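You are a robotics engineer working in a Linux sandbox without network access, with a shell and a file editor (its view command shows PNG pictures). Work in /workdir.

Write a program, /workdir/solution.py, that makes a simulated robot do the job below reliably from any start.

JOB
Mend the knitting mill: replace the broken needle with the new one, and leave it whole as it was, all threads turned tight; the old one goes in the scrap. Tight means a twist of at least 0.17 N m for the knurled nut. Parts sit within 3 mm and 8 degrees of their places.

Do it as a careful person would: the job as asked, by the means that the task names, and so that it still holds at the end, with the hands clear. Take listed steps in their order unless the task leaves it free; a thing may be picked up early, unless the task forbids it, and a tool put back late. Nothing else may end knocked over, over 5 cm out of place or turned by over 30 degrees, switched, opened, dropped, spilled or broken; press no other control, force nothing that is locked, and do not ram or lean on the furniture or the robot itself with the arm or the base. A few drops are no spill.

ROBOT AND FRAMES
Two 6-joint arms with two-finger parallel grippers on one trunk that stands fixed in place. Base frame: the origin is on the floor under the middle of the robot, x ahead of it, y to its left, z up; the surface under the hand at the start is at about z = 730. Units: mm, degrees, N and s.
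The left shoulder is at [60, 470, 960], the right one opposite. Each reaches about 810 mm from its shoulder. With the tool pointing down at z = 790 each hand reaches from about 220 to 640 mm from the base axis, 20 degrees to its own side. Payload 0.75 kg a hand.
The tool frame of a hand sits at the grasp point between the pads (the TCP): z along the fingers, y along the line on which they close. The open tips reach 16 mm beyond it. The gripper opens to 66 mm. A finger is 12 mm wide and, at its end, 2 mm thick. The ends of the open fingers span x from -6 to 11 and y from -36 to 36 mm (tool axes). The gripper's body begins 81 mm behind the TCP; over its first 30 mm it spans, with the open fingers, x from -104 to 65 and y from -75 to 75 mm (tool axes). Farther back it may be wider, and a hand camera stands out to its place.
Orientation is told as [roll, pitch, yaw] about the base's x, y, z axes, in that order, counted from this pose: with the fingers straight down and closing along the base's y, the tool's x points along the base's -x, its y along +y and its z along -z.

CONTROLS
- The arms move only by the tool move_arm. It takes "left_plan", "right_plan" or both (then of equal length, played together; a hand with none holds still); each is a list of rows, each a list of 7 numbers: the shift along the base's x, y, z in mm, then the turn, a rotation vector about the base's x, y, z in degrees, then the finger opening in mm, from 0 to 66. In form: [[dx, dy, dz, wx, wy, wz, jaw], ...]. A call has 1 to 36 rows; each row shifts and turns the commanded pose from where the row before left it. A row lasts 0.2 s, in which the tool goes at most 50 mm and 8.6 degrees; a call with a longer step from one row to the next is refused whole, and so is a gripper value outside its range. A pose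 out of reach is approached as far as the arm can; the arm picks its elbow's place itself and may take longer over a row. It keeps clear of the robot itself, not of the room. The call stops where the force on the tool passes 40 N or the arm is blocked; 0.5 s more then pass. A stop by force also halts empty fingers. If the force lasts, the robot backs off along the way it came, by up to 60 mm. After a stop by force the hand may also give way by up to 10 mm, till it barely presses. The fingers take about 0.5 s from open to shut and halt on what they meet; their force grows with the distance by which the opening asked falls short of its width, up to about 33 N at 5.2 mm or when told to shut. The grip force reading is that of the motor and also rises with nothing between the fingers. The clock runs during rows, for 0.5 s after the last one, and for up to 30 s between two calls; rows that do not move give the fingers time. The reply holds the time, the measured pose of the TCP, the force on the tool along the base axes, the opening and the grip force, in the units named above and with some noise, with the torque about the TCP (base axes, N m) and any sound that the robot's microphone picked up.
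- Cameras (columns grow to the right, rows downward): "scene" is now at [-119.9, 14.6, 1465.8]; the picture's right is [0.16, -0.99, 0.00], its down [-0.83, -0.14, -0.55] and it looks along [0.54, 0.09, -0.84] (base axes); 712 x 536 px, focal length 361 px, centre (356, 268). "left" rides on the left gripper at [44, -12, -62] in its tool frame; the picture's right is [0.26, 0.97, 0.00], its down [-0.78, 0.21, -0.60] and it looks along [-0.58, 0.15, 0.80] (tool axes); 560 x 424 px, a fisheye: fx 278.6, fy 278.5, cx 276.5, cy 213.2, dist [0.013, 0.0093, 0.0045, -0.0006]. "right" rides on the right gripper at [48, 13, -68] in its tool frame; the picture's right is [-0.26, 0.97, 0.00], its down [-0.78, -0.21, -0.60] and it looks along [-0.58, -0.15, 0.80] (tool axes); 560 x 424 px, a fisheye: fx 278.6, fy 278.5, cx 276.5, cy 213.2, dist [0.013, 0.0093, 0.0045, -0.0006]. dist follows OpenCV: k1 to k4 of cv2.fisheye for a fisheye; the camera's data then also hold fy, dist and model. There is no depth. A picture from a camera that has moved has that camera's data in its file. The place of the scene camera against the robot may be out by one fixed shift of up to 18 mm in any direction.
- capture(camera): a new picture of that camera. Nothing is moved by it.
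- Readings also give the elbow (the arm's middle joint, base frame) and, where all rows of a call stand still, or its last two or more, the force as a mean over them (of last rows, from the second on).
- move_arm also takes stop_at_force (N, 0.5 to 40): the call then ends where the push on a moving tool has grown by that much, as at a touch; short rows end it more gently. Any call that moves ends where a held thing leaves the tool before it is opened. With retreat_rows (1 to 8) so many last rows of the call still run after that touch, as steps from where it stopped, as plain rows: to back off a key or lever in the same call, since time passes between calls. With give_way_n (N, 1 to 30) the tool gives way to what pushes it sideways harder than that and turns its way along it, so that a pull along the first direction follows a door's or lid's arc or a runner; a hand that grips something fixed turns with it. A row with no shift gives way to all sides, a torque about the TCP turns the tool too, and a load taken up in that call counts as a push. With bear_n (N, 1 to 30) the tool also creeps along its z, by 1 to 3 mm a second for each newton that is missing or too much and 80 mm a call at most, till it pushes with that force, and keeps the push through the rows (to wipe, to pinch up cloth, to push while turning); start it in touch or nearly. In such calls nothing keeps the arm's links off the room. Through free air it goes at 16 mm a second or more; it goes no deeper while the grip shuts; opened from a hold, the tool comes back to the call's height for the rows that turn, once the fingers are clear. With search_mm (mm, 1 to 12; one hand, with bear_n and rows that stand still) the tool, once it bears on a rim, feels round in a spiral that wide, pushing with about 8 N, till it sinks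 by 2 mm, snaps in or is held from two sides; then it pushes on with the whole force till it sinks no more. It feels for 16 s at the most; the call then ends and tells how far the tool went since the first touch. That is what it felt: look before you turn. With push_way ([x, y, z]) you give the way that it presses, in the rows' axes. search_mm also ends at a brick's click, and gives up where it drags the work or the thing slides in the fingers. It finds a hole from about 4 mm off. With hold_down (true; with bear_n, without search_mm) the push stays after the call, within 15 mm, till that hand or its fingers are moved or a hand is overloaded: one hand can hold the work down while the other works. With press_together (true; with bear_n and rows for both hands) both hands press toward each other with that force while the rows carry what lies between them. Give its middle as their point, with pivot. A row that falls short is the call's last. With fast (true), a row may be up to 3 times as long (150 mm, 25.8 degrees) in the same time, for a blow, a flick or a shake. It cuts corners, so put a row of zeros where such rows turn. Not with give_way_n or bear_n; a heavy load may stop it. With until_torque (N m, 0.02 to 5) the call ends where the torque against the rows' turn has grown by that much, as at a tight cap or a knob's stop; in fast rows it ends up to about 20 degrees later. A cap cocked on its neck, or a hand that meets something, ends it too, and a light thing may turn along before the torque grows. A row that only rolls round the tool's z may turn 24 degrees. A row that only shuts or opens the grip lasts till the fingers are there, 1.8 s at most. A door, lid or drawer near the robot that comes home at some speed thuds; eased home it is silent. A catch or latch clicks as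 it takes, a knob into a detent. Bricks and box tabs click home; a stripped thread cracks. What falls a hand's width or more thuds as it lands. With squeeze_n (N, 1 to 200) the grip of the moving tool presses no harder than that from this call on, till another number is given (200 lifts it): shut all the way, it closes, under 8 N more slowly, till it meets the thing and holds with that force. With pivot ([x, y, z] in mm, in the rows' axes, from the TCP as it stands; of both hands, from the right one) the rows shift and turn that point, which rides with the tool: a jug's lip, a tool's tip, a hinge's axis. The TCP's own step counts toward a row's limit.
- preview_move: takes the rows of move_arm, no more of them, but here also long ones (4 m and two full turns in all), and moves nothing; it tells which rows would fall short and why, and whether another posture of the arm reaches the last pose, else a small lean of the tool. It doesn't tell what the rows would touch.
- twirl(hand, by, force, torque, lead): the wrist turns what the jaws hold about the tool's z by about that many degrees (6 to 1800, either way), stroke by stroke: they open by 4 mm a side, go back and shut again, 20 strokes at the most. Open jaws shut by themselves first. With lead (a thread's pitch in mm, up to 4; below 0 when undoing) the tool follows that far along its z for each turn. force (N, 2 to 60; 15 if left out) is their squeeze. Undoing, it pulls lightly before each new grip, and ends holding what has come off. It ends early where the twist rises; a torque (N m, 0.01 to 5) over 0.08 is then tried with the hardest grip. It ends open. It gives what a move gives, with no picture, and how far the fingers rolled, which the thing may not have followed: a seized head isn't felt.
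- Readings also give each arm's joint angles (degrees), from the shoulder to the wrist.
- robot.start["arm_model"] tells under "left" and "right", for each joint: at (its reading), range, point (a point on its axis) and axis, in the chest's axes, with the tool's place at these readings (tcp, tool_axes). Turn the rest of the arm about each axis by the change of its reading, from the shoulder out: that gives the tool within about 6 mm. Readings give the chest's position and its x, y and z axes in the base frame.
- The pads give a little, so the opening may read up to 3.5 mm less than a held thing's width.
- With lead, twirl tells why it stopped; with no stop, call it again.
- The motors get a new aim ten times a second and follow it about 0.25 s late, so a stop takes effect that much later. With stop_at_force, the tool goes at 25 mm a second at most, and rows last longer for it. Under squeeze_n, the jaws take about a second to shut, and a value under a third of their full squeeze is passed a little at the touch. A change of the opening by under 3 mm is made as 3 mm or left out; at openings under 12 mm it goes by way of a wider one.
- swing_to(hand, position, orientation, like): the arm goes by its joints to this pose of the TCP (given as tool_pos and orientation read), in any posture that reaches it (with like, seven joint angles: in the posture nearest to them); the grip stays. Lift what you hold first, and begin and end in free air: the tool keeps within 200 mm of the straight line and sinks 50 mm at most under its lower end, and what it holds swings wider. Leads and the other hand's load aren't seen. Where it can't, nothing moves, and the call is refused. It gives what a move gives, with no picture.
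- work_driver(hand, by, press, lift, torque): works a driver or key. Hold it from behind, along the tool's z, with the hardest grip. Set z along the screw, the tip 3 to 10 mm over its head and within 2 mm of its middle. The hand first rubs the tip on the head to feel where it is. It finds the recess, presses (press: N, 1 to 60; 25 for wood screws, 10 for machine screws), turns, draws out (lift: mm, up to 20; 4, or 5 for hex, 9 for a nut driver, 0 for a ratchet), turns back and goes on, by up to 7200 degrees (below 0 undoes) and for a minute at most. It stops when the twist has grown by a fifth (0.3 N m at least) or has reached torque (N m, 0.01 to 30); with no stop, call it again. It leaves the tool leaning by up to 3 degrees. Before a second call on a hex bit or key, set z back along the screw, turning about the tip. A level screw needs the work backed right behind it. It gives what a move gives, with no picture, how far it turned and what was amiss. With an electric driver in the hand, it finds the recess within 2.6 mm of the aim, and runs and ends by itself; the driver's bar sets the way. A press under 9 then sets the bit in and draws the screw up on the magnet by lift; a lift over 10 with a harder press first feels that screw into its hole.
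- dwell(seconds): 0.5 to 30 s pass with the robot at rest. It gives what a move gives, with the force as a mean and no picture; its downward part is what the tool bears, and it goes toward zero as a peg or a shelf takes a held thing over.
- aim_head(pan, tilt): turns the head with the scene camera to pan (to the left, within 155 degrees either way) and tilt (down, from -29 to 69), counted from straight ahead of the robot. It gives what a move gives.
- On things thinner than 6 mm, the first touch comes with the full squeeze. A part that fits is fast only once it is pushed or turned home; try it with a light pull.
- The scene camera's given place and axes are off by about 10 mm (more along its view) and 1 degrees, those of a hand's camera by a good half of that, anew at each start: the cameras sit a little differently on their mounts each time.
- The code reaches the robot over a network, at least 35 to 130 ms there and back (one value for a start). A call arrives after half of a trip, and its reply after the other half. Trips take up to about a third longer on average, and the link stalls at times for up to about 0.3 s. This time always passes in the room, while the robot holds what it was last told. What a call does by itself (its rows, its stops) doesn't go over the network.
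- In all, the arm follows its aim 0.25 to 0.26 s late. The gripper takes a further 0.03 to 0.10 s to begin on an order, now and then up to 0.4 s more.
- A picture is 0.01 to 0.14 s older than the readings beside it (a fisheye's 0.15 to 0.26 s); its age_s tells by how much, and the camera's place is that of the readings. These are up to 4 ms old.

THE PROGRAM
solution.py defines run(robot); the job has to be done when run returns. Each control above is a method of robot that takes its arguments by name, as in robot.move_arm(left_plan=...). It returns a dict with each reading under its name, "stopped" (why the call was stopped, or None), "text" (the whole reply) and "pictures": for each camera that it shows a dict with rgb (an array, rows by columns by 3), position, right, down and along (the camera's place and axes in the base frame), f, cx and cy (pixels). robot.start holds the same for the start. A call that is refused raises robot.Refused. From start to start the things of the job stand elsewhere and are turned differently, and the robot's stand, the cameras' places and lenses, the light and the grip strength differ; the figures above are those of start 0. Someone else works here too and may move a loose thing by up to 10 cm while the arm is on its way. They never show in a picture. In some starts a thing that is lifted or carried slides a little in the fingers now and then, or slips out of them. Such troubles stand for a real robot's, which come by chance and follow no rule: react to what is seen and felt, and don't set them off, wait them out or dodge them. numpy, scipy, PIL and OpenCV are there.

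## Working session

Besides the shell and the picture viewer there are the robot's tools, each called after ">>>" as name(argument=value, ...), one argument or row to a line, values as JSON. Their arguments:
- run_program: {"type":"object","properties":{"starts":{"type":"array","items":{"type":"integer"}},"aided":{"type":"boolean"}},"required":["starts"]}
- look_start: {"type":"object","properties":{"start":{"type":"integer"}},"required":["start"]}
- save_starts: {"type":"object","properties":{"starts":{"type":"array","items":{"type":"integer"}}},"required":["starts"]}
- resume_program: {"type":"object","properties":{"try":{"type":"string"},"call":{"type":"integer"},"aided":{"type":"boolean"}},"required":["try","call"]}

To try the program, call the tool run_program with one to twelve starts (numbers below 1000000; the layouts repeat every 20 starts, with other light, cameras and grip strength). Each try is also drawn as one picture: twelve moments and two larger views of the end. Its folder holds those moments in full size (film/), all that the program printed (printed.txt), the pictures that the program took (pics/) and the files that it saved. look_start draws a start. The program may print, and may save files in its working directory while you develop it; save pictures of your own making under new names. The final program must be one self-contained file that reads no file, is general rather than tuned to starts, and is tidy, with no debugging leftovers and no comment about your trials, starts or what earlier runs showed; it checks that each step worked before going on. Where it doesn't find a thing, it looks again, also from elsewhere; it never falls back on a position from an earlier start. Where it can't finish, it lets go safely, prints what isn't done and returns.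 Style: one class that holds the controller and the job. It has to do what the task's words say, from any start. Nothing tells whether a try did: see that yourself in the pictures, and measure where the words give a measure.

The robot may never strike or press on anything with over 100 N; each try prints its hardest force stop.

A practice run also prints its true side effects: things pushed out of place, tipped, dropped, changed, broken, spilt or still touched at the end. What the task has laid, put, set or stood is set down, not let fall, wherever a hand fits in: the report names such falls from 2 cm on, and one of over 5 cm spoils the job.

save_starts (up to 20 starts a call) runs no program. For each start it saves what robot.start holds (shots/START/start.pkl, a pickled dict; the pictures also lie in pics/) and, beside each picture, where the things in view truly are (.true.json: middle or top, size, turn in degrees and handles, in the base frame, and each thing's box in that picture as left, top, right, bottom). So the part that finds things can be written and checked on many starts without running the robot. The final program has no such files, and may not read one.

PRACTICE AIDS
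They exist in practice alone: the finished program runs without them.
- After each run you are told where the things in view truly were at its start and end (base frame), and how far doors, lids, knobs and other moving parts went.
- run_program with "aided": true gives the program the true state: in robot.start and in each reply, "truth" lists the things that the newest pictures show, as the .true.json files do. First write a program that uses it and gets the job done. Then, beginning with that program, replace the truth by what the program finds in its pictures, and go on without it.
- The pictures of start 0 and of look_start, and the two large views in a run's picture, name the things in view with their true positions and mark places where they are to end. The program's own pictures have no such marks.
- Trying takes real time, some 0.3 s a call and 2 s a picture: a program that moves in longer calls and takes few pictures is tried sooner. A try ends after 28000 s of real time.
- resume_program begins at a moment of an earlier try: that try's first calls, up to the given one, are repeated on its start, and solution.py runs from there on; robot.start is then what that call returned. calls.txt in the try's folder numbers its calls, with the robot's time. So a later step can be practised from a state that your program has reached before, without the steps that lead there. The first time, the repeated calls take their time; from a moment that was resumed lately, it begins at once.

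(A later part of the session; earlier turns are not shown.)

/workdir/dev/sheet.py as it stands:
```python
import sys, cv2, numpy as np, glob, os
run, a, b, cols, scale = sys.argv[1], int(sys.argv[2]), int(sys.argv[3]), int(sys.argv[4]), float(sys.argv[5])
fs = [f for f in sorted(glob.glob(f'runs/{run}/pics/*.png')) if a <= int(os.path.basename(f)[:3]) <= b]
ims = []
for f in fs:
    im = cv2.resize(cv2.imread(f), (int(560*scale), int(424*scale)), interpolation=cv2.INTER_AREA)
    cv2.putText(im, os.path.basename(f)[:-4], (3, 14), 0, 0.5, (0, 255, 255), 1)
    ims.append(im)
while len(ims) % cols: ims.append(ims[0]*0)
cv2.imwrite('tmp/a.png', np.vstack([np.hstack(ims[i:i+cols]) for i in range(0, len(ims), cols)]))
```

View /workdir/tmp/a.png

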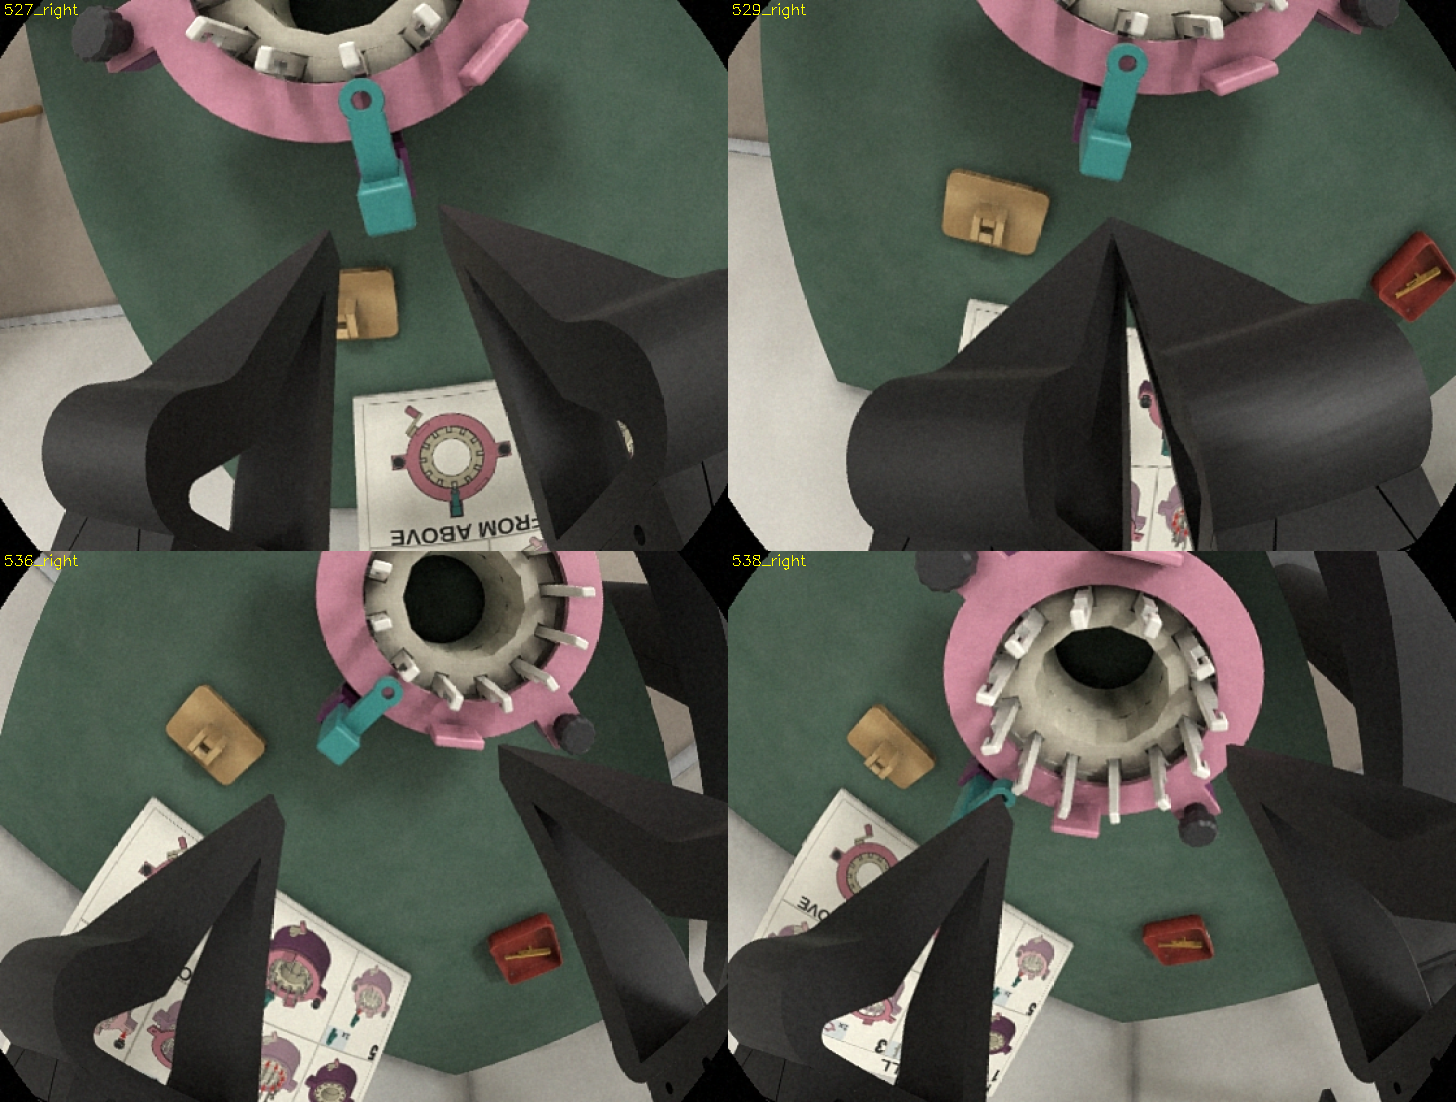

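>>> run_program(
  starts=[520,521,522,523,524,525,526,527,528,529],
)

```text
start 520: the program ran to its end; ended at 916 s after 525 calls; force stops 0; side effects: none; picture: runs/056_start520/film.png
truly, at the start (base frame, mm): knitting mill middle [319.0, 18.0, 779.0], turned -95.0 degrees; needle middle [311.0, -35.0, 816.0], turned -95.0 degrees; needle middle [339.0, -30.0, 816.0], turned -65.0 degrees; needle middle [360.0, -12.0, 816.0], turned -35.0 degrees; needle middle [369.0, 14.0, 816.0], turned -5.0 degrees; needle middle [364.0, 42.0, 816.0], turned 25.0 degrees; needle middle [346.0, 63.0, 816.0], turned 55.0 degrees; needle middle [320.0, 72.0, 816.0], turned 85.0 degrees; needle middle [292.0, 67.0, 816.0], turned 115.0 degrees; needle middle [473.0, -269.0, 774.0], turned -82.0 degrees; needle middle [262.0, 23.0, 816.0], turned 175.0 degrees; needle middle [267.0, -4.0, 816.0], turned -155.0 degrees; needle middle [285.0, -26.0, 816.0], turned -125.0 degrees; needle ring middle [315.0, 19.0, 828.0], turned -95.0 degrees; yarn guide middle [397.0, 12.0, 825.0], turned -95.0 degrees; knurled nut middle [323.0, 112.0, 830.0], turned -95.0 degrees
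truly, at the end (base frame, mm): knitting mill middle [315.0, 16.0, 779.0], turned -99.0 degrees; needle middle [303.0, -37.0, 816.0], turned -99.0 degrees; needle middle [331.0, -35.0, 816.0], turned -69.0 degrees; needle middle [354.0, -18.0, 816.0], turned -39.0 degrees; needle middle [365.0, 7.0, 816.0], turned -9.0 degrees; needle middle [363.0, 35.0, 816.0], turned 21.0 degrees; needle middle [346.0, 58.0, 816.0], turned 51.0 degrees; needle middle [321.0, 69.0, 816.0], turned 81.0 degrees; needle middle [294.0, 67.0, 816.0], turned 111.0 degrees; needle middle [271.0, 50.0, 816.0], turned 141.0 degrees; needle middle [259.0, 25.0, 816.0], turned 171.0 degrees; needle middle [262.0, -3.0, 816.0], turned -159.0 degrees; needle middle [278.0, -25.0, 816.0], turned -129.0 degrees; needle ring middle [312.0, 15.0, 828.0], turned -100.0 degrees; yarn guide middle [393.0, 3.0, 825.0], turned -99.0 degrees; knurled nut middle [328.0, 109.0, 830.0], turned -32.0 degrees
The mill is mended.

start 521: the program ran to its end; ended at 904 s after 498 calls; force stops 0; side effects: none; picture: runs/056_start521/film.png
truly, at the start (base frame, mm): knitting mill middle [342.0, 52.0, 779.0], turned -108.0 degrees; needle middle [323.0, 1.0, 816.0], turned -108.0 degrees; needle middle [351.0, 0.0, 816.0], turned -78.0 degrees; needle middle [375.0, 13.0, 816.0], turned -48.0 degrees; needle middle [390.0, 36.0, 816.0], turned -18.0 degrees; needle middle [392.0, 64.0, 816.0], turned 12.0 degrees; needle middle [379.0, 89.0, 816.0], turned 42.0 degrees; needle middle [355.0, 104.0, 816.0], turned 72.0 degrees; needle middle [327.0, 106.0, 816.0], turned 102.0 degrees; needle middle [475.0, -201.0, 774.0], turned -118.0 degrees; needle middle [287.0, 69.0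, 816.0], turned 162.0 degrees; needle middle [286.0, 41.0, 816.0], turned -168.0 degrees; needle middle [299.0, 16.0, 816.0], turned -138.0 degrees; needle ring middle [339.0, 53.0, 828.0], turned -108.0 degrees; yarn guide middle [417.0, 28.0, 825.0], turned -108.0 degrees; knurled nut middle [367.0, 142.0, 830.0], turned -108.0 degrees
truly, at the end (base frame, mm): knitting mill middle [343.0, 50.0, 779.0], turned -108.0 degrees; needle middle [323.0, 0.0, 816.0], turned -108.0 degrees; needle middle [351.0, -2.0, 816.0], turned -78.0 degrees; needle middle [375.0, 11.0, 816.0], turned -48.0 degrees; needle middle [391.0, 34.0, 816.0], turned -18.0 degrees; needle middle [392.0, 62.0, 816.0], turned 12.0 degrees; needle middle [380.0, 86.0, 816.0], turned 42.0 degrees; needle middle [357.0, 102.0, 816.0], turned 72.0 degrees; needle middle [329.0, 103.0, 816.0], turned 102.0 degrees; needle middle [304.0, 91.0, 816.0], turned 132.0 degrees; needle middle [289.0, 67.0, 816.0], turned 162.0 degrees; needle middle [287.0, 40.0, 816.0], turned -168.0 degrees; needle middle [299.0, 15.0, 816.0], turned -138.0 degrees; needle ring middle [340.0, 50.0, 828.0], turned -108.0 degrees; yarn guide middle [417.0, 25.0, 825.0], turned -108.0 degrees; knurled nut middle [369.0, 140.0, 830.0], turned -11.0 degrees
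fit_needle: the front of the new needle isn't to be made out
The mill is mended.

start 522: the program ran to its end; ended at 978 s after 572 calls; force stops 0; side effects: none; picture: runs/056_start522/film.png
truly, at the start (base frame, mm): knitting mill middle [287.0, -87.0, 779.0], turned -39.0 degrees; needle middle [327.0, -124.0, 816.0], turned -39.0 degrees; needle middle [339.0, -98.0, 816.0], turned -9.0 degrees; needle middle [336.0, -70.0, 816.0], turned 21.0 degrees; needle middle [320.0, -48.0, 816.0], turned 51.0 degrees; needle middle [294.0, -36.0, 816.0], turned 81.0 degrees; needle middle [266.0, -39.0, 816.0], turned 111.0 degrees; needle middle [244.0, -55.0, 816.0], turned 141.0 degrees; needle middle [232.0, -80.0, 816.0], turned 171.0 degrees; needle middle [507.0, -274.0, 774.0], turned -101.0 degrees; needle middle [251.0, -131.0, 816.0], turned -129.0 degrees; needle middle [276.0, -143.0, 816.0], turned -99.0 degrees; needle middle [304.0, -140.0, 816.0], turned -69.0 degrees; needle ring middle [285.0, -89.0, 828.0], turned -39.0 degrees; yarn guide middle [337.0, -26.0, 825.0], turned -39.0 degrees; knurled nut middle [213.0, -29.0, 830.0], turned -39.0 degrees
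truly, at the end (base frame, mm): knitting mill middle [296.0, -86.0, 779.0], turned -51.0 degrees; needle middle [328.0, -131.0, 816.0], turned -51.0 degrees; needle middle [344.0, -108.0, 816.0], turned -21.0 degrees; needle middle [347.0, -80.0, 816.0], turned 9.0 degrees; needle middle [335.0, -55.0, 816.0], turned 39.0 degrees; needle middle [313.0, -38.0, 816.0], turned 69.0 degrees; needle middle [285.0, -36.0, 816.0], turned 99.0 degrees; needle middle [260.0, -47.0, 816.0], turned 129.0 degrees; needle middle [243.0, -70.0, 816.0], turned 159.0 degrees; needle middle [240.0, -97.0, 816.0], turned -171.0 degrees; needle middle [252.0, -123.0, 816.0], turned -141.0 degrees; needle middle [274.0, -139.0, 816.0], turned -111.0 degrees; needle middle [302.0, -142.0, 816.0], turned -81.0 degrees; needle ring middle [293.0, -88.0, 828.0], turned -51.0 degrees; yarn guide middle [357.0, -37.0, 825.0], turned -51.0 degrees; knurled nut middle [234.0, -16.0, 830.0], turned 24.0 degrees
The mill is mended.

start 523: the program ran to its end; ended at 952 s after 532 calls; force stops 0; side effects: none; picture: runs/056_start523/film.png
truly, at the start (base frame, mm): knitting mill middle [299.0, -39.0, 779.0], turned -52.0 degrees; needle middle [329.0, -84.0, 816.0], turned -52.0 degrees; needle middle [346.0, -61.0, 816.0], turned -22.0 degrees; needle middle [350.0, -34.0, 816.0], turned 8.0 degrees; needle middle [339.0, -8.0, 816.0], turned 38.0 degrees; needle middle [317.0, 9.0, 816.0], turned 68.0 degrees; needle middle [289.0, 13.0, 816.0], turned 98.0 degrees; needle middle [263.0, 2.0, 816.0], turned 128.0 degrees; needle middle [246.0, -20.0, 816.0], turned 158.0 degrees; needle middle [516.0, -87.0, 774.0], turned -77.0 degrees; needle middle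 [253.0, -74.0, 816.0], turned -142.0 degrees; needle middle [275.0, -91.0, 816.0], turned -112.0 degrees; needle middle [303.0, -94.0, 816.0], turned -82.0 degrees; needle ring middle [296.0, -41.0, 828.0], turned -52.0 degrees; yarn guide middle [361.0, 9.0, 825.0], turned -52.0 degrees; knurled nut middle [239.0, 34.0, 830.0], turned -52.0 degrees
truly, at the end (base frame, mm): knitting mill middle [298.0, -37.0, 779.0], turned -54.0 degrees; needle middle [327.0, -82.0, 816.0], turned -54.0 degrees; needle middle [344.0, -60.0, 816.0], turned -24.0 degrees; needle middle [349.0, -32.0, 816.0], turned 6.0 degrees; needle middle [338.0, -6.0, 816.0], turned 36.0 degrees; needle middle [317.0, 11.0, 816.0], turned 67.0 degrees; needle middle [289.0, 15.0, 816.0], turned 96.0 degrees; needle middle [263.0, 5.0, 816.0], turned 126.0 degrees; needle middle [246.0, -17.0, 816.0], turned 156.0 degrees; needle middle [242.0, -45.0, 816.0], turned -174.0 degrees; needle middle [252.0, -71.0, 816.0], turned -144.0 degrees; needle middle [274.0, -88.0, 816.0], turned -114.0 degrees; needle middle [301.0, -92.0, 816.0], turned -84.0 degrees; needle ring middle [295.0, -40.0, 828.0], turned -54.0 degrees; yarn guide middle [361.0, 10.0, 825.0], turned -53.0 degrees; knurled nut middle [239.0, 37.0, 830.0], turned -131.0 degrees
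The mill is mended.

start 524: the program ran to its end; ended at 944 s after 512 calls; force stops 0; side effects: none; picture: runs/056_start524/film.png
truly, at the start (base frame, mm): knitting mill middle [323.0, -154.0, 779.0], turned -68.0 degrees; needle middle [341.0, -205.0, 816.0], turned -68.0 degrees; needle middle [363.0, -188.0, 816.0], turned -38.0 degrees; needle middle [374.0, -162.0, 816.0], turned -8.0 degrees; needle middle [370.0, -134.0, 816.0], turned 22.0 degrees; needle middle [353.0, -112.0, 816.0], turned 52.0 degrees; needle middle [328.0, -101.0, 816.0], turned 82.0 degrees; needle middle [300.0, -105.0, 816.0], turned 112.0 degrees; needle middle [278.0, -122.0, 816.0], turned 142.0 degrees; needle middle [513.0, -205.0, 774.0], turned -101.0 degrees; needle middle [270.0, -175.0, 816.0], turned -158.0 degrees; needle middle [287.0, -197.0, 816.0], turned -128.0 degrees; needle middle [313.0, -208.0, 816.0], turned -98.0 degrees; needle ring middle [320.0, -155.0, 828.0], turned -68.0 degrees; yarn guide middle [396.0, -124.0, 825.0], turned -68.0 degrees; knurled nut middle [285.0, -68.0, 830.0], turned -68.0 degrees
truly, at the end (base frame, mm): knitting mill middle [320.0, -142.0, 779.0], turned -67.0 degrees; needle middle [339.0, -193.0, 816.0], turned -67.0 degrees; needle middle [360.0, -176.0, 816.0], turned -37.0 degrees; needle middle [371.0, -150.0, 816.0], turned -7.0 degrees; needle middle [367.0, -123.0, 816.0], turned 23.0 degrees; needle middle [350.0, -100.0, 816.0], turned 53.0 degrees; needle middle [324.0, -90.0, 816.0], turned 83.0 degrees; needle middle [297.0, -93.0, 816.0], turned 113.0 degrees; needle middle [275.0, -110.0, 816.0], turned 143.0 degrees; needle middle [264.0, -136.0, 816.0], turned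 173.0 degrees; needle middle [268.0, -164.0, 816.0], turned -157.0 degrees; needle middle [285.0, -186.0, 816.0], turned -127.0 degrees; needle middle [311.0, -197.0, 816.0], turned -97.0 degrees; needle ring middle [318.0, -142.0, 828.0], turned -67.0 degrees; yarn guide middle [393.0, -111.0, 825.0], turned -67.0 degrees; knurled nut middle [281.0, -56.0, 830.0], turned -33.0 degrees
The mill is mended.

start 525: the program ran to its end; ended at 940 s after 535 calls; force stops 0; side effects: none; picture: runs/056_start525/film.png
truly, at the start (base frame, mm): knitting mill middle [310.0, -34.0, 779.0], turned -97.0 degrees; needle middle [300.0, -87.0, 816.0], turned -97.0 degrees; needle middle [327.0, -84.0, 816.0], turned -67.0 degrees; needle middle [349.0, -67.0, 816.0], turned -37.0 degrees; needle middle [360.0, -41.0, 816.0], turned -7.0 degrees; needle middle [356.0, -13.0, 816.0], turned 23.0 degrees; needle middle [339.0, 9.0, 816.0], turned 53.0 degrees; needle middle [314.0, 20.0, 816.0], turned 83.0 degrees; needle middle [286.0, 16.0, 816.0], turned 113.0 degrees; needle middle [482.0, -296.0, 774.0], turned -83.0 degrees; needle middle [253.0, -27.0, 816.0], turned 173.0 degrees; needle middle [257.0, -54.0, 816.0], turned -157.0 degrees; needle middle [274.0, -77.0, 816.0], turned -127.0 degrees; needle ring middle [307.0, -34.0, 828.0], turned -97.0 degrees; yarn guide middle [387.0, -44.0, 825.0], turned -97.0 degrees; knurled nut middle [319.0, 59.0, 830.0], turned -97.0 degrees
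truly, at the end (base frame, mm): knitting mill middle [308.0, -36.0, 779.0], turned -97.0 degrees; needle middle [298.0, -89.0, 816.0], turned -97.0 degrees; needle middle [325.0, -85.0, 816.0], turned -67.0 degrees; needle middle [348.0, -68.0, 816.0], turned -38.0 degrees; needle middle [358.0, -42.0, 816.0], turned -7.0 degrees; needle middle [354.0, -15.0, 816.0], turned 23.0 degrees; needle middle [338.0, 7.0, 816.0], turned 53.0 degrees; needle middle [312.0, 18.0, 816.0], turned 83.0 degrees; needle middle [284.0, 14.0, 816.0], turned 113.0 degrees; needle middle [262.0, -3.0, 816.0], turned 143.0 degrees; needle middle [251.0, -29.0, 816.0], turned 173.0 degrees; needle middle [255.0, -56.0, 816.0], turned -157.0 degrees; needle middle [272.0, -78.0, 816.0], turned -127.0 degrees; needle ring middle [306.0, -36.0, 828.0], turned -97.0 degrees; yarn guide middle [386.0, -46.0, 825.0], turned -97.0 degrees; knurled nut middle [317.0, 58.0, 830.0], turned -179.0 degrees
The mill is mended.

start 526: the program ran to its end; ended at 938 s after 517 calls; force stops 0; side effects: none; picture: runs/056_start526/film.png
truly, at the start (base frame, mm): knitting mill middle [380.0, -39.0, 779.0], turned -81.0 degrees; needle middle [385.0, -93.0, 816.0], turned -81.0 degrees; needle middle [410.0, -81.0, 816.0], turned -51.0 degrees; needle middle [427.0, -59.0, 816.0], turned -21.0 degrees; needle middle [430.0, -31.0, 816.0], turned 9.0 degrees; needle middle [419.0, -5.0, 816.0], turned 39.0 degrees; needle middle [396.0, 11.0, 816.0], turned 69.0 degrees; needle middle [368.0, 14.0, 816.0], turned 99.0 degrees; needle middle [343.0, 3.0, 816.0], turned 129.0 degrees; needle middle [520.0, -250.0, 774.0], turned -87.0 degrees; needle middle [323.0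, -47.0, 816.0], turned -171.0 degrees; needle middle [334.0, -73.0, 816.0], turned -141.0 degrees; needle middle [357.0, -90.0, 816.0], turned -111.0 degrees; needle ring middle [377.0, -39.0, 828.0], turned -81.0 degrees; yarn guide middle [457.0, -27.0, 825.0], turned -81.0 degrees; knurled nut middle [362.0, 54.0, 830.0], turned -81.0 degrees
truly, at the end (base frame, mm): knitting mill middle [376.0, -33.0, 779.0], turned -82.0 degrees; needle middle [381.0, -87.0, 816.0], turned -82.0 degrees; needle middle [406.0, -76.0, 816.0], turned -52.0 degrees; needle middle [423.0, -53.0, 816.0], turned -22.0 degrees; needle middle [426.0, -26.0, 816.0], turned 8.0 degrees; needle middle [415.0, 0.0, 816.0], turned 38.0 degrees; needle middle [393.0, 17.0, 816.0], turned 68.0 degrees; needle middle [365.0, 20.0, 816.0], turned 98.0 degrees; needle middle [340.0, 9.0, 816.0], turned 128.0 degrees; needle middle [323.0, -13.0, 816.0], turned 158.0 degrees; needle middle [320.0, -41.0, 816.0], turned -172.0 degrees; needle middle [331.0, -66.0, 816.0], turned -142.0 degrees; needle middle [353.0, -83.0, 816.0], turned -112.0 degrees; needle ring middle [373.0, -33.0, 828.0], turned -82.0 degrees; yarn guide middle [454.0, -22.0, 825.0], turned -82.0 degrees; knurled nut middle [359.0, 60.0, 830.0], turned 26.0 degrees
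The mill is mended.

start 527: the program ran to its end; ended at 918 s after 515 calls; force stops 0; side effects: none; picture: runs/056_start527/film.png
truly, at the start (base frame, mm): knitting mill middle [372.0, -77.0, 779.0], turned -85.0 degrees; needle middle [373.0, -132.0, 816.0], turned -85.0 degrees; needle middle [399.0, -122.0, 816.0], turned -55.0 degrees; needle middle [417.0, -100.0, 816.0], turned -25.0 degrees; needle middle [422.0, -73.0, 816.0], turned 5.0 degrees; needle middle [413.0, -47.0, 816.0], turned 35.0 degrees; needle middle [391.0, -29.0, 816.0], turned 65.0 degrees; needle middle [364.0, -24.0, 816.0], turned 95.0 degrees; needle middle [337.0, -34.0, 816.0], turned 125.0 degrees; needle middle [478.0, -307.0, 774.0], turned -95.0 degrees; needle middle [315.0, -82.0, 816.0], turned -175.0 degrees; needle middle [324.0, -109.0, 816.0], turned -145.0 degrees; needle middle [346.0, -127.0, 816.0], turned -115.0 degrees; needle ring middle [368.0, -78.0, 828.0], turned -85.0 degrees; yarn guide middle [450.0, -71.0, 825.0], turned -85.0 degrees; knurled nut middle [360.0, 16.0, 830.0], turned -85.0 degrees
truly, at the end (base frame, mm): knitting mill middle [369.0, -69.0, 779.0], turned -87.0 degrees; needle middle [368.0, -123.0, 816.0], turned -87.0 degrees; needle middle [395.0, -114.0, 816.0], turned -57.0 degrees; needle middle [413.0, -94.0, 816.0], turned -27.0 degrees; needle middle [419.0, -67.0, 816.0], turned 3.0 degrees; needle middle [411.0, -40.0, 816.0], turned 33.0 degrees; needle middle [390.0, -21.0, 816.0], turned 63.0 degrees; needle middle [363.0, -15.0, 816.0], turned 93.0 degrees; needle middle [336.0, -24.0, 816.0], turned 122.0 degrees; needle middle [318.0, -44.0, 816.0], turned 153.0 degrees; needle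 middle [312.0, -72.0, 816.0], turned -178.0 degrees; needle middle [320.0, -98.0, 816.0], turned -147.0 degrees; needle middle [341.0, -117.0, 816.0], turned -117.0 degrees; needle ring middle [366.0, -69.0, 828.0], turned -87.0 degrees; yarn guide middle [447.0, -65.0, 825.0], turned -87.0 degrees; knurled nut middle [361.0, 25.0, 830.0], turned -38.0 degrees
The mill is mended.

start 528: the program ran to its end; ended at 935 s after 501 calls; force stops 0; side effects: none; picture: runs/056_start528/film.png
truly, at the start (base frame, mm): knitting mill middle [330.0, 10.0, 779.0], turned -63.0 degrees; needle middle [352.0, -39.0, 816.0], turned -63.0 degrees; needle middle [373.0, -21.0, 816.0], turned -33.0 degrees; needle middle [381.0, 6.0, 816.0], turned -3.0 degrees; needle middle [375.0, 33.0, 816.0], turned 27.0 degrees; needle middle [357.0, 54.0, 816.0], turned 57.0 degrees; needle middle [330.0, 63.0, 816.0], turned 87.0 degrees; needle middle [303.0, 57.0, 816.0], turned 117.0 degrees; needle middle [282.0, 38.0, 816.0], turned 147.0 degrees; needle middle [453.0, -194.0, 774.0], turned -89.0 degrees; needle middle [279.0, -16.0, 816.0], turned -153.0 degrees; needle middle [298.0, -37.0, 816.0], turned -123.0 degrees; needle middle [324.0, -45.0, 816.0], turned -93.0 degrees; needle ring middle [327.0, 9.0, 828.0], turned -63.0 degrees; yarn guide middle [400.0, 46.0, 825.0], turned -63.0 degrees; knurled nut middle [285.0, 92.0, 830.0], turned -63.0 degrees
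truly, at the end (base frame, mm): knitting mill middle [328.0, 13.0, 779.0], turned -66.0 degrees; needle middle [346.0, -38.0, 816.0], turned -67.0 degrees; needle middle [368.0, -20.0, 816.0], turned -36.0 degrees; needle middle [378.0, 6.0, 816.0], turned -7.0 degrees; needle middle [374.0, 33.0, 816.0], turned 23.0 degrees; needle middle [357.0, 55.0, 816.0], turned 54.0 degrees; needle middle [331.0, 66.0, 816.0], turned 83.0 degrees; needle middle [304.0, 61.0, 816.0], turned 114.0 degrees; needle middle [282.0, 44.0, 816.0], turned 144.0 degrees; needle middle [272.0, 18.0, 816.0], turned 174.0 degrees; needle middle [276.0, -10.0, 816.0], turned -157.0 degrees; needle middle [293.0, -31.0, 816.0], turned -126.0 degrees; needle middle [319.0, -42.0, 816.0], turned -96.0 degrees; needle ring middle [325.0, 12.0, 828.0], turned -67.0 degrees; yarn guide middle [400.0, 44.0, 825.0], turned -66.0 degrees; knurled nut middle [287.0, 98.0, 830.0], turned 33.0 degrees
The mill is mended.

start 529: the program ran to its end; ended at 1003 s after 547 calls; force stops 0; side effects: none; picture: runs/056_start529/film.png
truly, at the start (base frame, mm): knitting mill middle [390.0, -6.0, 779.0], turned -75.0 degrees; needle middle [401.0, -59.0, 816.0], turned -75.0 degrees; needle middle [425.0, -45.0, 816.0], turned -45.0 degrees; needle middle [439.0, -21.0, 816.0], turned -15.0 degrees; needle middle [439.0, 7.0, 816.0], turned 15.0 degrees; needle middle [425.0, 31.0, 816.0], turned 45.0 degrees; needle middle [401.0, 45.0, 816.0], turned 75.0 degrees; needle middle [373.0, 45.0, 816.0], turned 105.0 degrees; needle middle [349.0, 31.0, 816.0], turned 135.0 degrees; needle middle [477.0, -222.0, 774.0], turned -79.0 degrees; needle middle [335.0, -21.0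, 816.0], turned -165.0 degrees; needle middle [348.0, -45.0, 816.0], turned -135.0 degrees; needle middle [373.0, -59.0, 816.0], turned -105.0 degrees; needle ring middle [387.0, -7.0, 828.0], turned -75.0 degrees; yarn guide middle [466.0, 14.0, 825.0], turned -75.0 degrees; knurled nut middle [363.0, 84.0, 830.0], turned -75.0 degrees
truly, at the end (base frame, mm): knitting mill middle [389.0, -6.0, 779.0], turned -80.0 degrees; needle middle [395.0, -60.0, 816.0], turned -80.0 degrees; needle middle [421.0, -48.0, 816.0], turned -50.0 degrees; needle middle [437.0, -25.0, 816.0], turned -20.0 degrees; needle middle [439.0, 3.0, 816.0], turned 10.0 degrees; needle middle [427.0, 28.0, 816.0], turned 40.0 degrees; needle middle [405.0, 44.0, 816.0], turned 70.0 degrees; needle middle [377.0, 46.0, 816.0], turned 100.0 degrees; needle middle [351.0, 34.0, 816.0], turned 130.0 degrees; needle middle [336.0, 11.0, 816.0], turned 160.0 degrees; needle middle [333.0, -16.0, 816.0], turned -170.0 degrees; needle middle [345.0, -41.0, 816.0], turned -140.0 degrees; needle middle [368.0, -57.0, 816.0], turned -110.0 degrees; needle ring middle [387.0, -7.0, 828.0], turned -80.0 degrees; yarn guide middle [466.0, 8.0, 825.0], turned -80.0 degrees; knurled nut middle [370.0, 86.0, 830.0], turned -41.0 degrees
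The mill is mended.
```

```bash
cd /workdir && ls src && grep -n "def " src/*.py | grep -i -E "ring" ; grep -n "isn't between the fingers" src/*.py
```

```text
a_geo.py
b_parts.py
c_vis.py
d_core.py
e_move.py
f_skill.py
g_job.py
src/a_geo.py:108:def bearing(hand, point):
src/b_parts.py:18:def ring_shape():
src/b_parts.py:147:def make_ring():
src/g_job.py:166:    def take_ring_off(self, name):
src/g_job.py:207:    def fit_ring(self, name):
src/f_skill.py:166:            raise Trouble(f"the {name} isn't between the fingers")
```

```bash
cd /workdir && sed -n 1,60p src/b_parts.py && sed -n 140,175p src/b_parts.py && sed -n 160,290p src/g_job.py
```

```text
def needle_shape(colour):
    """Origin at the foot of the shank, x towards the butt; only a whole needle, which is white, has a hook."""
    pieces = [(-4, 4, 0, 52.3), (-4, -0.9, 52.3, 72), (4, 12, 29, 33.5)] + [(-0.9, 3.5, 64, 72)] * (colour == WHITE)
    return [box(colour, x0, x1, 2.45, z0, z1) for x0, x1, z0, z1 in pieces]


def mill_shape(empty_slot=None):
    """Origin on the table under the middle of the ring, x towards the yarn guide."""
    cylinder = [63.4 * turn("z", a)[:2, 0] for a in range(15, 360, 30)]
    solids = [tube(PURPLE, 0, 0, 68, 78.4, 0, 84), plate(CREAM, cylinder, 10, 78), box(PURPLE, 87.2, 109, 10.8, 58, 84)]
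    for side in (-1, 1):
        solids += [box(PURPLE, 75, 105.7, 12.7, 63.5, 84, turn("z", 90 * side)),
                   tube(STEEL, 0, 94 * side, 0, 3, 84, 99, False)]
    return solids + [hull(WHITE, put(slot_pose(k), s.corners)) for k in range(12) if k != empty_slot
                     for s in needle_shape(WHITE)]


def ring_shape():
    lugs = [box(PINK, 75, 106, 13, 0, 6, turn("z", a)) for a in (90, 270)]
    tabs = [box(PINK, 71.3, 76.8, 13.6, 6, 27.5, turn("z", a)) for a in (40, 220)]
    return [tube(PINK, 0, 0, 56.6, 80, 0, 6)] + lugs + tabs


def nut_shape():
    return [tube(BLACK, 0, 0, 0, 11.5, 11.5, 20), tube(BLACK, 0, 0, 0, 7.5, 0, 11.5)]


def guide_shape():
    return [box(TEAL, -7.6, 7.6, 7.6, 20.3, 62), box(TEAL, -6.1, 6.1, 6.1, 0, 20.3),
            box(TEAL, -34, -7.6, 5.7, 47.8, 55), tube(TEAL, -34, 0, 2.8, 7, 47.8, 55)]


def rounded(half_length, half_width, radius):
    corner = [(half_length - radius + radius * np.cos(a), half_width - radius + radius * np.sin(a))
              for a in np.radians([0, 30, 60, 90])]
    return [(sx * x, sy * y) for sx, sy in ((1, 1), (-1, 1), (-1, -1), (1, -1)) for x, y in corner[::sx * sy]]


def plate(colour, outline, z0, z1):
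    n = len(outline)
    return prism(colour, outline, z0, z1, edges=[(k + i, k + (i + 1) % n) for k in (0, n) for i in range(n)])


def stand_shape():
    return [plate(WOOD, rounded(40, 30, 8), 0, 7.5), box(WOOD, -11, 11, 9.5, 7.5, 28, edges=[])]


def tray_shape():
    outer, inner = rounded(63.4, 43.8, 11), rounded(60.4, 40.8, 8)
    walls = [prism(RED, [outer[i - 1], outer[i], inner[i], inner[i - 1]], 0, 27, edges=[(0, 1), (4, 5)])
             for i in range(len(outer))]
    return [prism(RED, inner, 0, 3, edges=[])] + walls


def finger_shape(opening):
    solids = []
    for side in (-1, 1):
        blade = [(8.4, 0, 16), (8.4, 1.84, 16), (-1.45, -0.08, 15.8), (-26.9, 7.06, -54), (18.4, 6.28, -38),
                 (18.9, 26, -38), (-23.9, 22, -54), (-0.95, 2.84, 14.8)]
        knuckle = [(x, y, z) for y in (6.5, 27.5) for x, z in
def make_guide():
    rests = [lying(guide_shape(), 90, spin) for spin in (90, -90, 0)]
    grasps = [grasp((0, 0, 54), yaw, lean) for yaw in (0, 180) for lean in range(-16, 50, 8)]
    return describe(guide_shape(), rests, tilts=(62, 45), grasps=grasps, spare=side_grasps([8, 27]),
                    pinches=low_pinches(rests, [10, 40], 4), widths=[12, 15], opening=28, clear=20, mouth=20, inside=15)


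def make_ring():
    grasps = [turn("z", tab) @ grasp((74, 0, 28), yaw, lean)
              for tab in (220, 40) for yaw in (90, -90) for lean in range(0, 50, 8)]
    return describe(ring_shape(), period=180, grasps=grasps, widths=[5], opening=13, clear=38, mouth=15, inside=7,
                    push=0, play=(18, 18, 18, 12, 12, 8))


def make_nut():
    rests, yaws = [lying(nut_shape(), tilt, 0) for tilt in (0, 90, 180)], range(0, 360, 30)
    grasps = [grasp((0, 0, 24), yaw, 0) for yaw in yaws]
    spare = [pinch((0, 0, 7), yaw, 180) for yaw in yaws] + side_grasps([4, 16])
    pinches = low_pinches(rests[1:2], [3], 3)
    pinches += [pinch((0, 0, 15), yaw, lean) @ pose((0, 0, 6)) for yaw in yaws for lean in (-30, 30)]
    return describe(nut_shape(), rests, period=30, grasps=grasps, spare=spare, pinches=pinches,
                    widths=[14.5, 22], opening=38, clear=9, mouth=9, inside=6.5)


def make_needle(colour):
    rests = [lying(needle_shape(colour), 90, spin) for spin in (90, -90, 180)]
    grasps = [grasp((0, 0, 58), yaw, lean) for yaw in (0, 180) for lean in range(-16, 60, 8)]
    grasps += [pinch((0, 0, 44), yaw, lean) for yaw in (90, -90) for lean in range(-24, 33, 8)]
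    return describe(needle_shape(colour), rests, tilts=(90, 62, 45, 30), grasps=grasps, spare=side_grasps([9, 26]),
                    pinches=low_pinches(rests, [14, 44], 1), widths=[4.5, 7.5], opening=16,
                    clear=28, mouth=28, inside=15, slide=0.2)


def make_things():
    return {"mill": describe(mill_shape()), "stand": describe(stand_shape(), period=180),
            "tray": describe(tray_shape(), period=180), "guide": make_guide(), "ring": make_ring(),
                    break
            else:
                raise Trouble(f"the {name} won't come off")
        if thing.parent or self.where(name)[2, 3] > TABLE_Z + 40:
            self.park(name)

    def take_ring_off(self, name):
        if self.things[name].parent:
            self.park(name)

    def scrap_needle(self, name):
        """Lower the broken needle into the tray, as flat as the hand allows, and let go."""
        thing = self.things[name]
        if thing.parent == "tray":
            return
        way = self.fetch(name, "tray", [flat(0, 0, 3, end + yaw) @ T for T, _ in thing.lays
                                        for end in (0, 180) for yaw in range(-60, 61, 20)])
        hand = way.hand
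        self.travel(hand, raised(self.where("tray") @ way.goal @ inv(thing.T), 50))
        self.look(hand, "tray", name)
        P = self.where("tray") @ way.goal
        self.line(hand, raised(P @ inv(thing.T), 8))
        self.sink(hand, name, P, -2, 0)
        self.let_go(hand, name, "tray", way.goal)
        self.lose(name)
        if not self.in_tray(self.capture(hand)):
            raise Trouble(f"the {name} isn't in the tray")
        thing.parent = "tray"

    def tell_front(self, name):
        """Find out which way the needle faces in its stand, whose two ends look alike."""
        shot, votes = self.inspect(self.middle(name), 80), []
        if not self.sight(shot, "stand"):
            raise Trouble("the stand isn't where it was")
        for T in IN_STAND:
            self.settle(name, "stand", T, [0.5, 0.5, 0.5, 1, 1, 1])
            fit = self.measure(shot, name, *self.expected(shot, name))
            votes.append(fit.count * fit.share)
        self.settle(name, "stand", IN_STAND[np.argmax(votes)])
        if max(votes) < 1.3 * min(votes) + 5:
            raise Trouble(f"the front of the {name} isn't to be made out")

    def fit_needle(self, name):
        if self.things[name].parent == "stand":
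            self.tell_front(name)
        self.seat(self.fetch(name, "mill", [self.slot]).hand, name, self.slot)

    def fit_ring(self, name):
        """Put the ring back, if possible the same way round, though both its halves look alike."""
        seats = [HOME[name], HOME[name] @ turn("z", 180)]
        way = self.fetch(name, "mill", seats[:1] if self.holds(name, "mill", seats[:1]) else seats)
        self.seat(way.hand, name, way.goal)

    def do_up_nut(self, name):
        """Start a nut on its stud, run it down and turn it tight."""
        if self.things[name].parent == "mill":
            self.settle(name, "mill", raised(HOME[name], np.clip(self.height(name) - 1, 0, THREAD)))
            hand = self.over_nut(name)
        else:
            way = self.fetch(name, "mill", [HOME[name] @ turn("z", a) for a in range(0, 360, 30)])
            hand = way.hand
            self.enter(hand, name, way.goal)
            self.settle(name, "mill", raised(HOME[name], THREAD))
            self.turn_nut(hand, name, STROKE)
        for _ in range(MOST_STROKES):
            self.regrip(hand, name, -STROKE)
            if self.tighten(hand, name):
                break
        else:
            raise Trouble(f"the {name} won't get tight")
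        self.let_go(hand, name, "mill", HOME[name], [0.3, 0.3, 3, 0.5, 0.5, 0])
        self.roll(hand, 0)
        self.look(hand, "mill", name)
        if self.height(name) > 2.5:
            raise Trouble(f"the {name} isn't down")
        self.settle(name, "mill", HOME[name])

    def snap_home(self, name):
        """Press on the guide till it snaps, right over its axis, since it binds otherwise."""
        top = put(HOME[name], (0, 0, 62))
        ways = [(self.ease(hand, T, 40), hand, T) for hand in HANDS for T in self.presses(hand, top)[:1]]
        if not ways:
            raise Trouble(f"no hand can press the {name}")
        _, hand, T = max(ways, key=lambda way: way[0])
        P = inv(self.where("mill")) @ T
        self.touch(hand, P)
        for push in range(4, 21, 2):
            if not self.press(hand, P, push) or "snap" in self.sound:
                break
        self.lift_off(hand)
        if "snap" not in self.sound:
            raise Trouble(f"the {name} won't snap home")

    def fit_guide(self, name):
        thing = self.things[name]
        if thing.parent != "mill" or norm(gap(HOME[name], thing.T)) > 8:
            self.seat(self.fetch(name, "mill", [HOME[name]]).hand, name, HOME[name], 2, 5)
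        if "snap" not in self.sound:
            self.snap_home(name)
        self.doubt("thing", name, [0.5, 0.5, 2, 0.5, 0.5, 0.5])
        shot = self.inspect(self.middle(name), 70)
        if not (self.sight(shot, "mill") and self.sight(shot, name)) or norm(gap(HOME[name], thing.T)[:3]) > 3:
            raise Trouble(f"the {name} isn't home")

    def count_needles(self, name):
        """See that a needle stands in each slot round the middle of the ring."""
        fit = self.sight(self.inspect(self.middle(name), 70, 24), "mill")
        if not fit:
            raise Trouble("the mill isn't where it was")
        for k in range(12):
            points = put(inv(slot_pose(k)), fit.points)
            confirmed = fit.good[(norm(points[:, :2]) < 5.5) & (points[:, 2] > 28)]
            if confirmed.sum() < 0.25 * len(confirmed):
                raise Trouble("a needle is missing from the mill")

    def attempt(self, step, name):
        """Do a step, and after a mishap look again and try once more."""
        for tries in range(8):
            try:
                if tries:
                    self.recover(name, tries == 3)
                step(name)
                return True
            except (Trouble, self.robot.Refused) as trouble:
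                print(f"{step.__name__}: {trouble}")
        return False

    def leave(self, hand):
        """Set down what a hand still holds, and take it away."""
        self.get_clear(hand)
        for name in self.parts_on(hand):
```

```bash
cd /workdir && ls runs/055_start516/pics/*.png | sed 's/.*\///; s/.png//' | tr '\n' ' '; awk '$2>440 && $2<600' runs/055_start516/calls.txt | sed -n '1p;$p'
```

```text
000_left 000_right 000_scene 001_left 002_right 011_scene 014_left 017_left 021_right 024_right 027_scene 031_left 039_right 062_right 064_right 071_right 076_right 080_left 084_left 091_left 097_left 104_left 110_left 116_left 124_left 133_left 141_left 145_right 149_right 158_right 165_right 171_right 178_right 183_right 189_right 197_right 204_right 206_right 213_right 216_right 225_right 232_right 236_left 247_left 256_left 259_right 262_right 275_right 277_right 285_right 289_right 291_right 302_scene 304_right 306_right 308_right 318_right 321_right 329_right 333_right 338_left 346_left 348_left 357_left 363_left 368_left 375_left 380_left 388_left 422_left 431_left 434_right 442_right 444_right 450_right 455_right 460_right 467_right 472_right 477_right 511_right 547_right 549_right 563_right 565_right 570_right 574_right 576_right 584_right 586_right 216 441.9 s move_arm
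301 597.4 s move_arm
```

```bash
cd /workdir && python dev/sheet.py 055_start516 285 333 3 0.85; sed -n 283,335p runs/055_start516/calls.txt | tr '\n' ';'; sed -n 100,260p src/f_skill.py
```

```text
283 567.5 s move_arm;284 568.8 s move_arm;285 570.0 s move_arm;286 571.2 s move_arm;287 571.3 s capture;288 572.9 s move_arm;289 574.5 s move_arm;290 576.5 s move_arm;291 576.6 s capture;292 582.9 s move_arm;293 583.7 s swing_to;294 588.3 s move_arm;295 588.6 s capture;296 589.9 s move_arm;297 591.7 s move_arm;298 593.5 s move_arm;299 594.8 s move_arm;300 596.0 s move_arm;301 597.4 s move_arm;302 600.9 s move_arm;303 601.0 s capture;304 602.6 s move_arm;305 602.7 s capture;306 604.3 s move_arm;307 605.6 s move_arm;308 606.8 s move_arm;309 608.0 s move_arm;310 610.6 s move_arm;311 612.2 s move_arm;312 616.2 s move_arm;313 616.3 s capture;314 618.2 s move_arm;315 619.8 s move_arm;316 623.8 s move_arm;317 625.4 s move_arm;318 629.4 s move_arm;319 629.5 s capture;320 631.4 s move_arm;321 635.4 s move_arm;322 637.0 s move_arm;323 641.0 s move_arm;324 641.1 s capture;325 642.5 s move_arm;326 644.1 s move_arm;327 648.1 s move_arm;328 649.8 s move_arm;329 653.8 s move_arm;330 653.9 s capture;331 655.8 s move_arm;332 659.8 s move_arm;333 661.4 s move_arm;334 665.4 s move_arm;335 665.5 s capture;            raise Trouble(f"the hands can't hold the mill and the {name}")
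        return max(found, key=lambda choice: choice[0])[1:]

    def footprint(self, name, T):
        points, middle = skin(self.things[name].shape)[::5], corners_of(self.things[name].shape).mean(0)
        return put(T, np.r_[points, (points[::3] + middle) / 2, [middle]])[:, :2]

    def elbow_room(self, name, spared=()):
        """A function that tells how far a part at a pose keeps from all else on the table and from the table's ends."""
        others = [self.footprint(n, self.where(n)) for n, thing in self.things.items()
                  if n != name and self.known(n) and thing.parent not in HANDS]
        away = ndimage.distance_transform_edt(np.histogram2d(*np.concatenate(others + list(spared)).T, GRID)[0] == 0)
        away = CELL * np.minimum(away, 3 * ndimage.distance_transform_edt(np.pad(self.table, 1))[1:-1, 1:-1])
        own = np.c_[self.footprint(name, np.eye(4)), np.zeros(len(self.footprint(name, np.eye(4))))]
        return lambda T: away[cells_of(put(T, own))].min()

    def parking(self, name):
        """A way to take a part and to set it on the table, well away from all else and from the ring's place."""
        thing, now = self.things[name], self.where(name)
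        ring_follows = name in NUTS and self.things["ring"].parent == "mill"
        room = self.elbow_room(name, [self.footprint("ring", self.parking("ring").goal)] if ring_follows else [])
        for (lay, rest), way in product(thing.lays, self.holds(name, count=12)):
            clearance, found = self.room(way.hand, thing.opening, (name, partner(way.hand)), {}), []
            for x, y, swing in product(range(280, 541, 20), range(-500, 501, 20), (-40, -20, 0, 20, 40)):
                shift = bearing(way.hand, np.array([x, y, 0])) - bearing(way.hand, now[:3, 3])
                P = flat(x, y, TABLE_Z, heading(now @ inv(lay)) + shift + swing)
                if room(P @ rest) > 20:
                    merit = min(room(P @ rest), 70) / 2.5 - norm(P[:2, 3] - now[:2, 3]) / 40 + min(x - 340, 0) / 6
                    found.append((merit + self.ease(way.hand, P @ lay @ way.G, 60), P))
            for merit, P in sorted(found, key=lambda place: -place[0]):
                if merit > -np.inf and clearance(raised(P @ lay @ way.G, 20)) > 20:
                    way.goal, way.rest = P @ lay, P @ rest
                    return way
        raise Trouble(f"there is no room on the table for the {name}")

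    # Handling

    def root(self, name):
        parent = self.things[name].parent
        return self.root(parent) if parent in self.things else name

    def look(self, hand, *names):
        for name in self.parts_on(hand):
            self.check_grip(hand, name)
        shot = self.capture(hand)
        for name in names:
            if not self.sight(shot, name) and self.things[name].parent != partner(hand):
                raise Trouble(f"the {name} isn't where it was")

    def close_in(self, hand, name, G, opening):
        """Bring the hand before a pose on a thing, and look at the thing from there."""
        if self.where(partner(hand))[2, 3] < 990 and self.arms[partner(hand)].jaw:
            self.withdraw(partner(hand))
        self.arms[hand].jaw = float(opening)
        for _ in range(3):
            T = self.where(name) @ G @ pose((0, 0, -45))
            self.travel(hand, T)
            self.look(hand, self.root(name))
            if norm(gap(T, self.where(name) @ G @ pose((0, 0, -45)))[:3]) < 12:
                return

    def holding(self, hand, name):
        return min(abs(self.opening(hand) - width) for width in self.things[name].widths) < 2.5

    def check_grip(self, hand, name):
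        if not self.holding(hand, name):
            raise Trouble(f"the {name} isn't between the fingers")

    def take_over(self, hand, name, G):
        """Note that the fingers have shut on a part, which squares it but for its place between the pads."""
        off = untwist(inv(self.where(name) @ G) @ self.where(hand)) * [1, 0, 1, 0, 1, 0]
        self.loosen(self.root(name), 1, 0.5)
        self.settle(name, hand, inv(G @ twist(off)))
        self.doubt("thing", name, [0.5, 0.3, 0.5, 0.7, 1, 0.7], G)

    def grip(self, hand, name, G):
        self.close_in(hand, name, G, self.things[name].opening)
        T = self.where(name) @ G
        self.reach(hand, T @ pose((0, 0, -30)), 1.3)
        self.line(hand, T, step=8)
        if norm(gap(self.where(hand), T)[:3]) > 9:
            self.missed.append(T)
            raise Trouble(f"the fingers can't get round the {name}")
        self.reach(hand, T, 1.0, tries=3)
        if put(T, FINGERS)[:, 2].min() < TABLE_Z + 1.2:
            self.line(hand, raised(T, -3), push=0)
        self.jaws(hand, 0)
        self.check_grip(hand, name)

    def touch(self, hand, P):
        """Set the shut fingers on the mill, at a pose in its frame."""
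        self.close_in(hand, "mill", raised(P, 25) @ pose((0, 0, 25)), 0)
        self.reach(hand, raised(self.where("mill") @ P, 10), 1.3)
        self.line(hand, raised(self.where("mill") @ P, -2), push=0)
        self.loosen("mill", 1, 0.5)

    def press(self, hand, P, force):
        """Bear on the mill at a pose in its frame; False if the robot's own force limit ended that."""
        done = self.line(hand, raised(self.where("mill") @ P, -2), push=force, rest=4)
        if norm(gap(self.where("mill") @ P, self.where(hand))[:3]) > 8:
            raise Trouble(f"the {hand} hand slid off the mill")
        return done

    def hold_down(self, hand, P, force):
        while not self.press(hand, P, force) and force > 2:
            force -= 2

    def lift_off(self, hand):
        """Take the fingers off what they press on, and away."""
        self.line(hand, raised(self.where(hand), 30), push=0)
        self.arms[hand].jaw = 30.0
        self.withdraw(hand)

    def draw(self, hand, name, P, height, most):
        """Pull a part straight up to a height over the pose P, harder only while it stays put."""
        start, helper, pull, now = self.where(hand), self.where(partner(hand)), 0.0, gap(P, self.where(name))[2]
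        while now < height:
            step = np.clip(height + 2 - now, 6, 12 if now > 3.5 else 6)
            self.line(hand, raised(P, now + step) @ inv(self.things[name].T), push=-pull)
            before, now = now, gap(P, self.where(name))[2]
            pull = 0.0 if now - before > 3 else pull + 2.0
            if pull > most or self.reply["stopped"] or gap(helper, self.where(partner(hand)))[2] > 2.5:
                self.line(hand, start, push=0)
                return False
        return True

    def height(self, name):
        """How far a part on the mill stands over its place."""
        return self.things[name].T[2, 3] - HOME[name][2, 3]

    def rise(self, hand, name):
        """Lead the ring up along the needles, level and well centred, since it would catch under their hooks."""
        thing, T = self.things[name], inv(self.where("mill") @ HOME[name]) @ self.where(name)
        first = max(thing.mouth + 4, T[2, 3] + 60 * norm(T[:2, 2]))
        for height in np.arange(first, max(thing.clear, first + 1), 11):
            self.look(hand, "mill", name)
            P = self.where("mill") @ HOME[name] @ flat(0, 0, height, heading(T))
            self.reach(hand, P @ inv(thing.T), 0.9, thing.T)

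    def lift(self, hand, name, G, most=8):
        """Take the gripped part off the place where it is."""
        thing = self.things[name]
        parent, T, hooked = thing.parent, thing.T, name == "ring" and thing.parent == "mill"
        depth = max(thing.mouth - self.height(name), 2) if hooked else thing.mouth if parent else 8
        self.take_over(hand, name, G)
        if not self.draw(hand, name, self.where(name), depth, most):
            self.settle(name, parent, T)
            return False
        thing.seats = [(parent, T)] if parent else []
        if hooked:
            self.rise(hand, name)
        self.line(hand, raised(self.where(hand), 20))
        self.check_grip(hand, name)
        return True

    def pick_up(self, name, way):
        if self.things[name].parent not in HANDS:
            self.grip(way.hand, name, way.G)
            if not self.lift(way.hand, name, way.G):
                raise Trouble(f"the {name} won't come")
```

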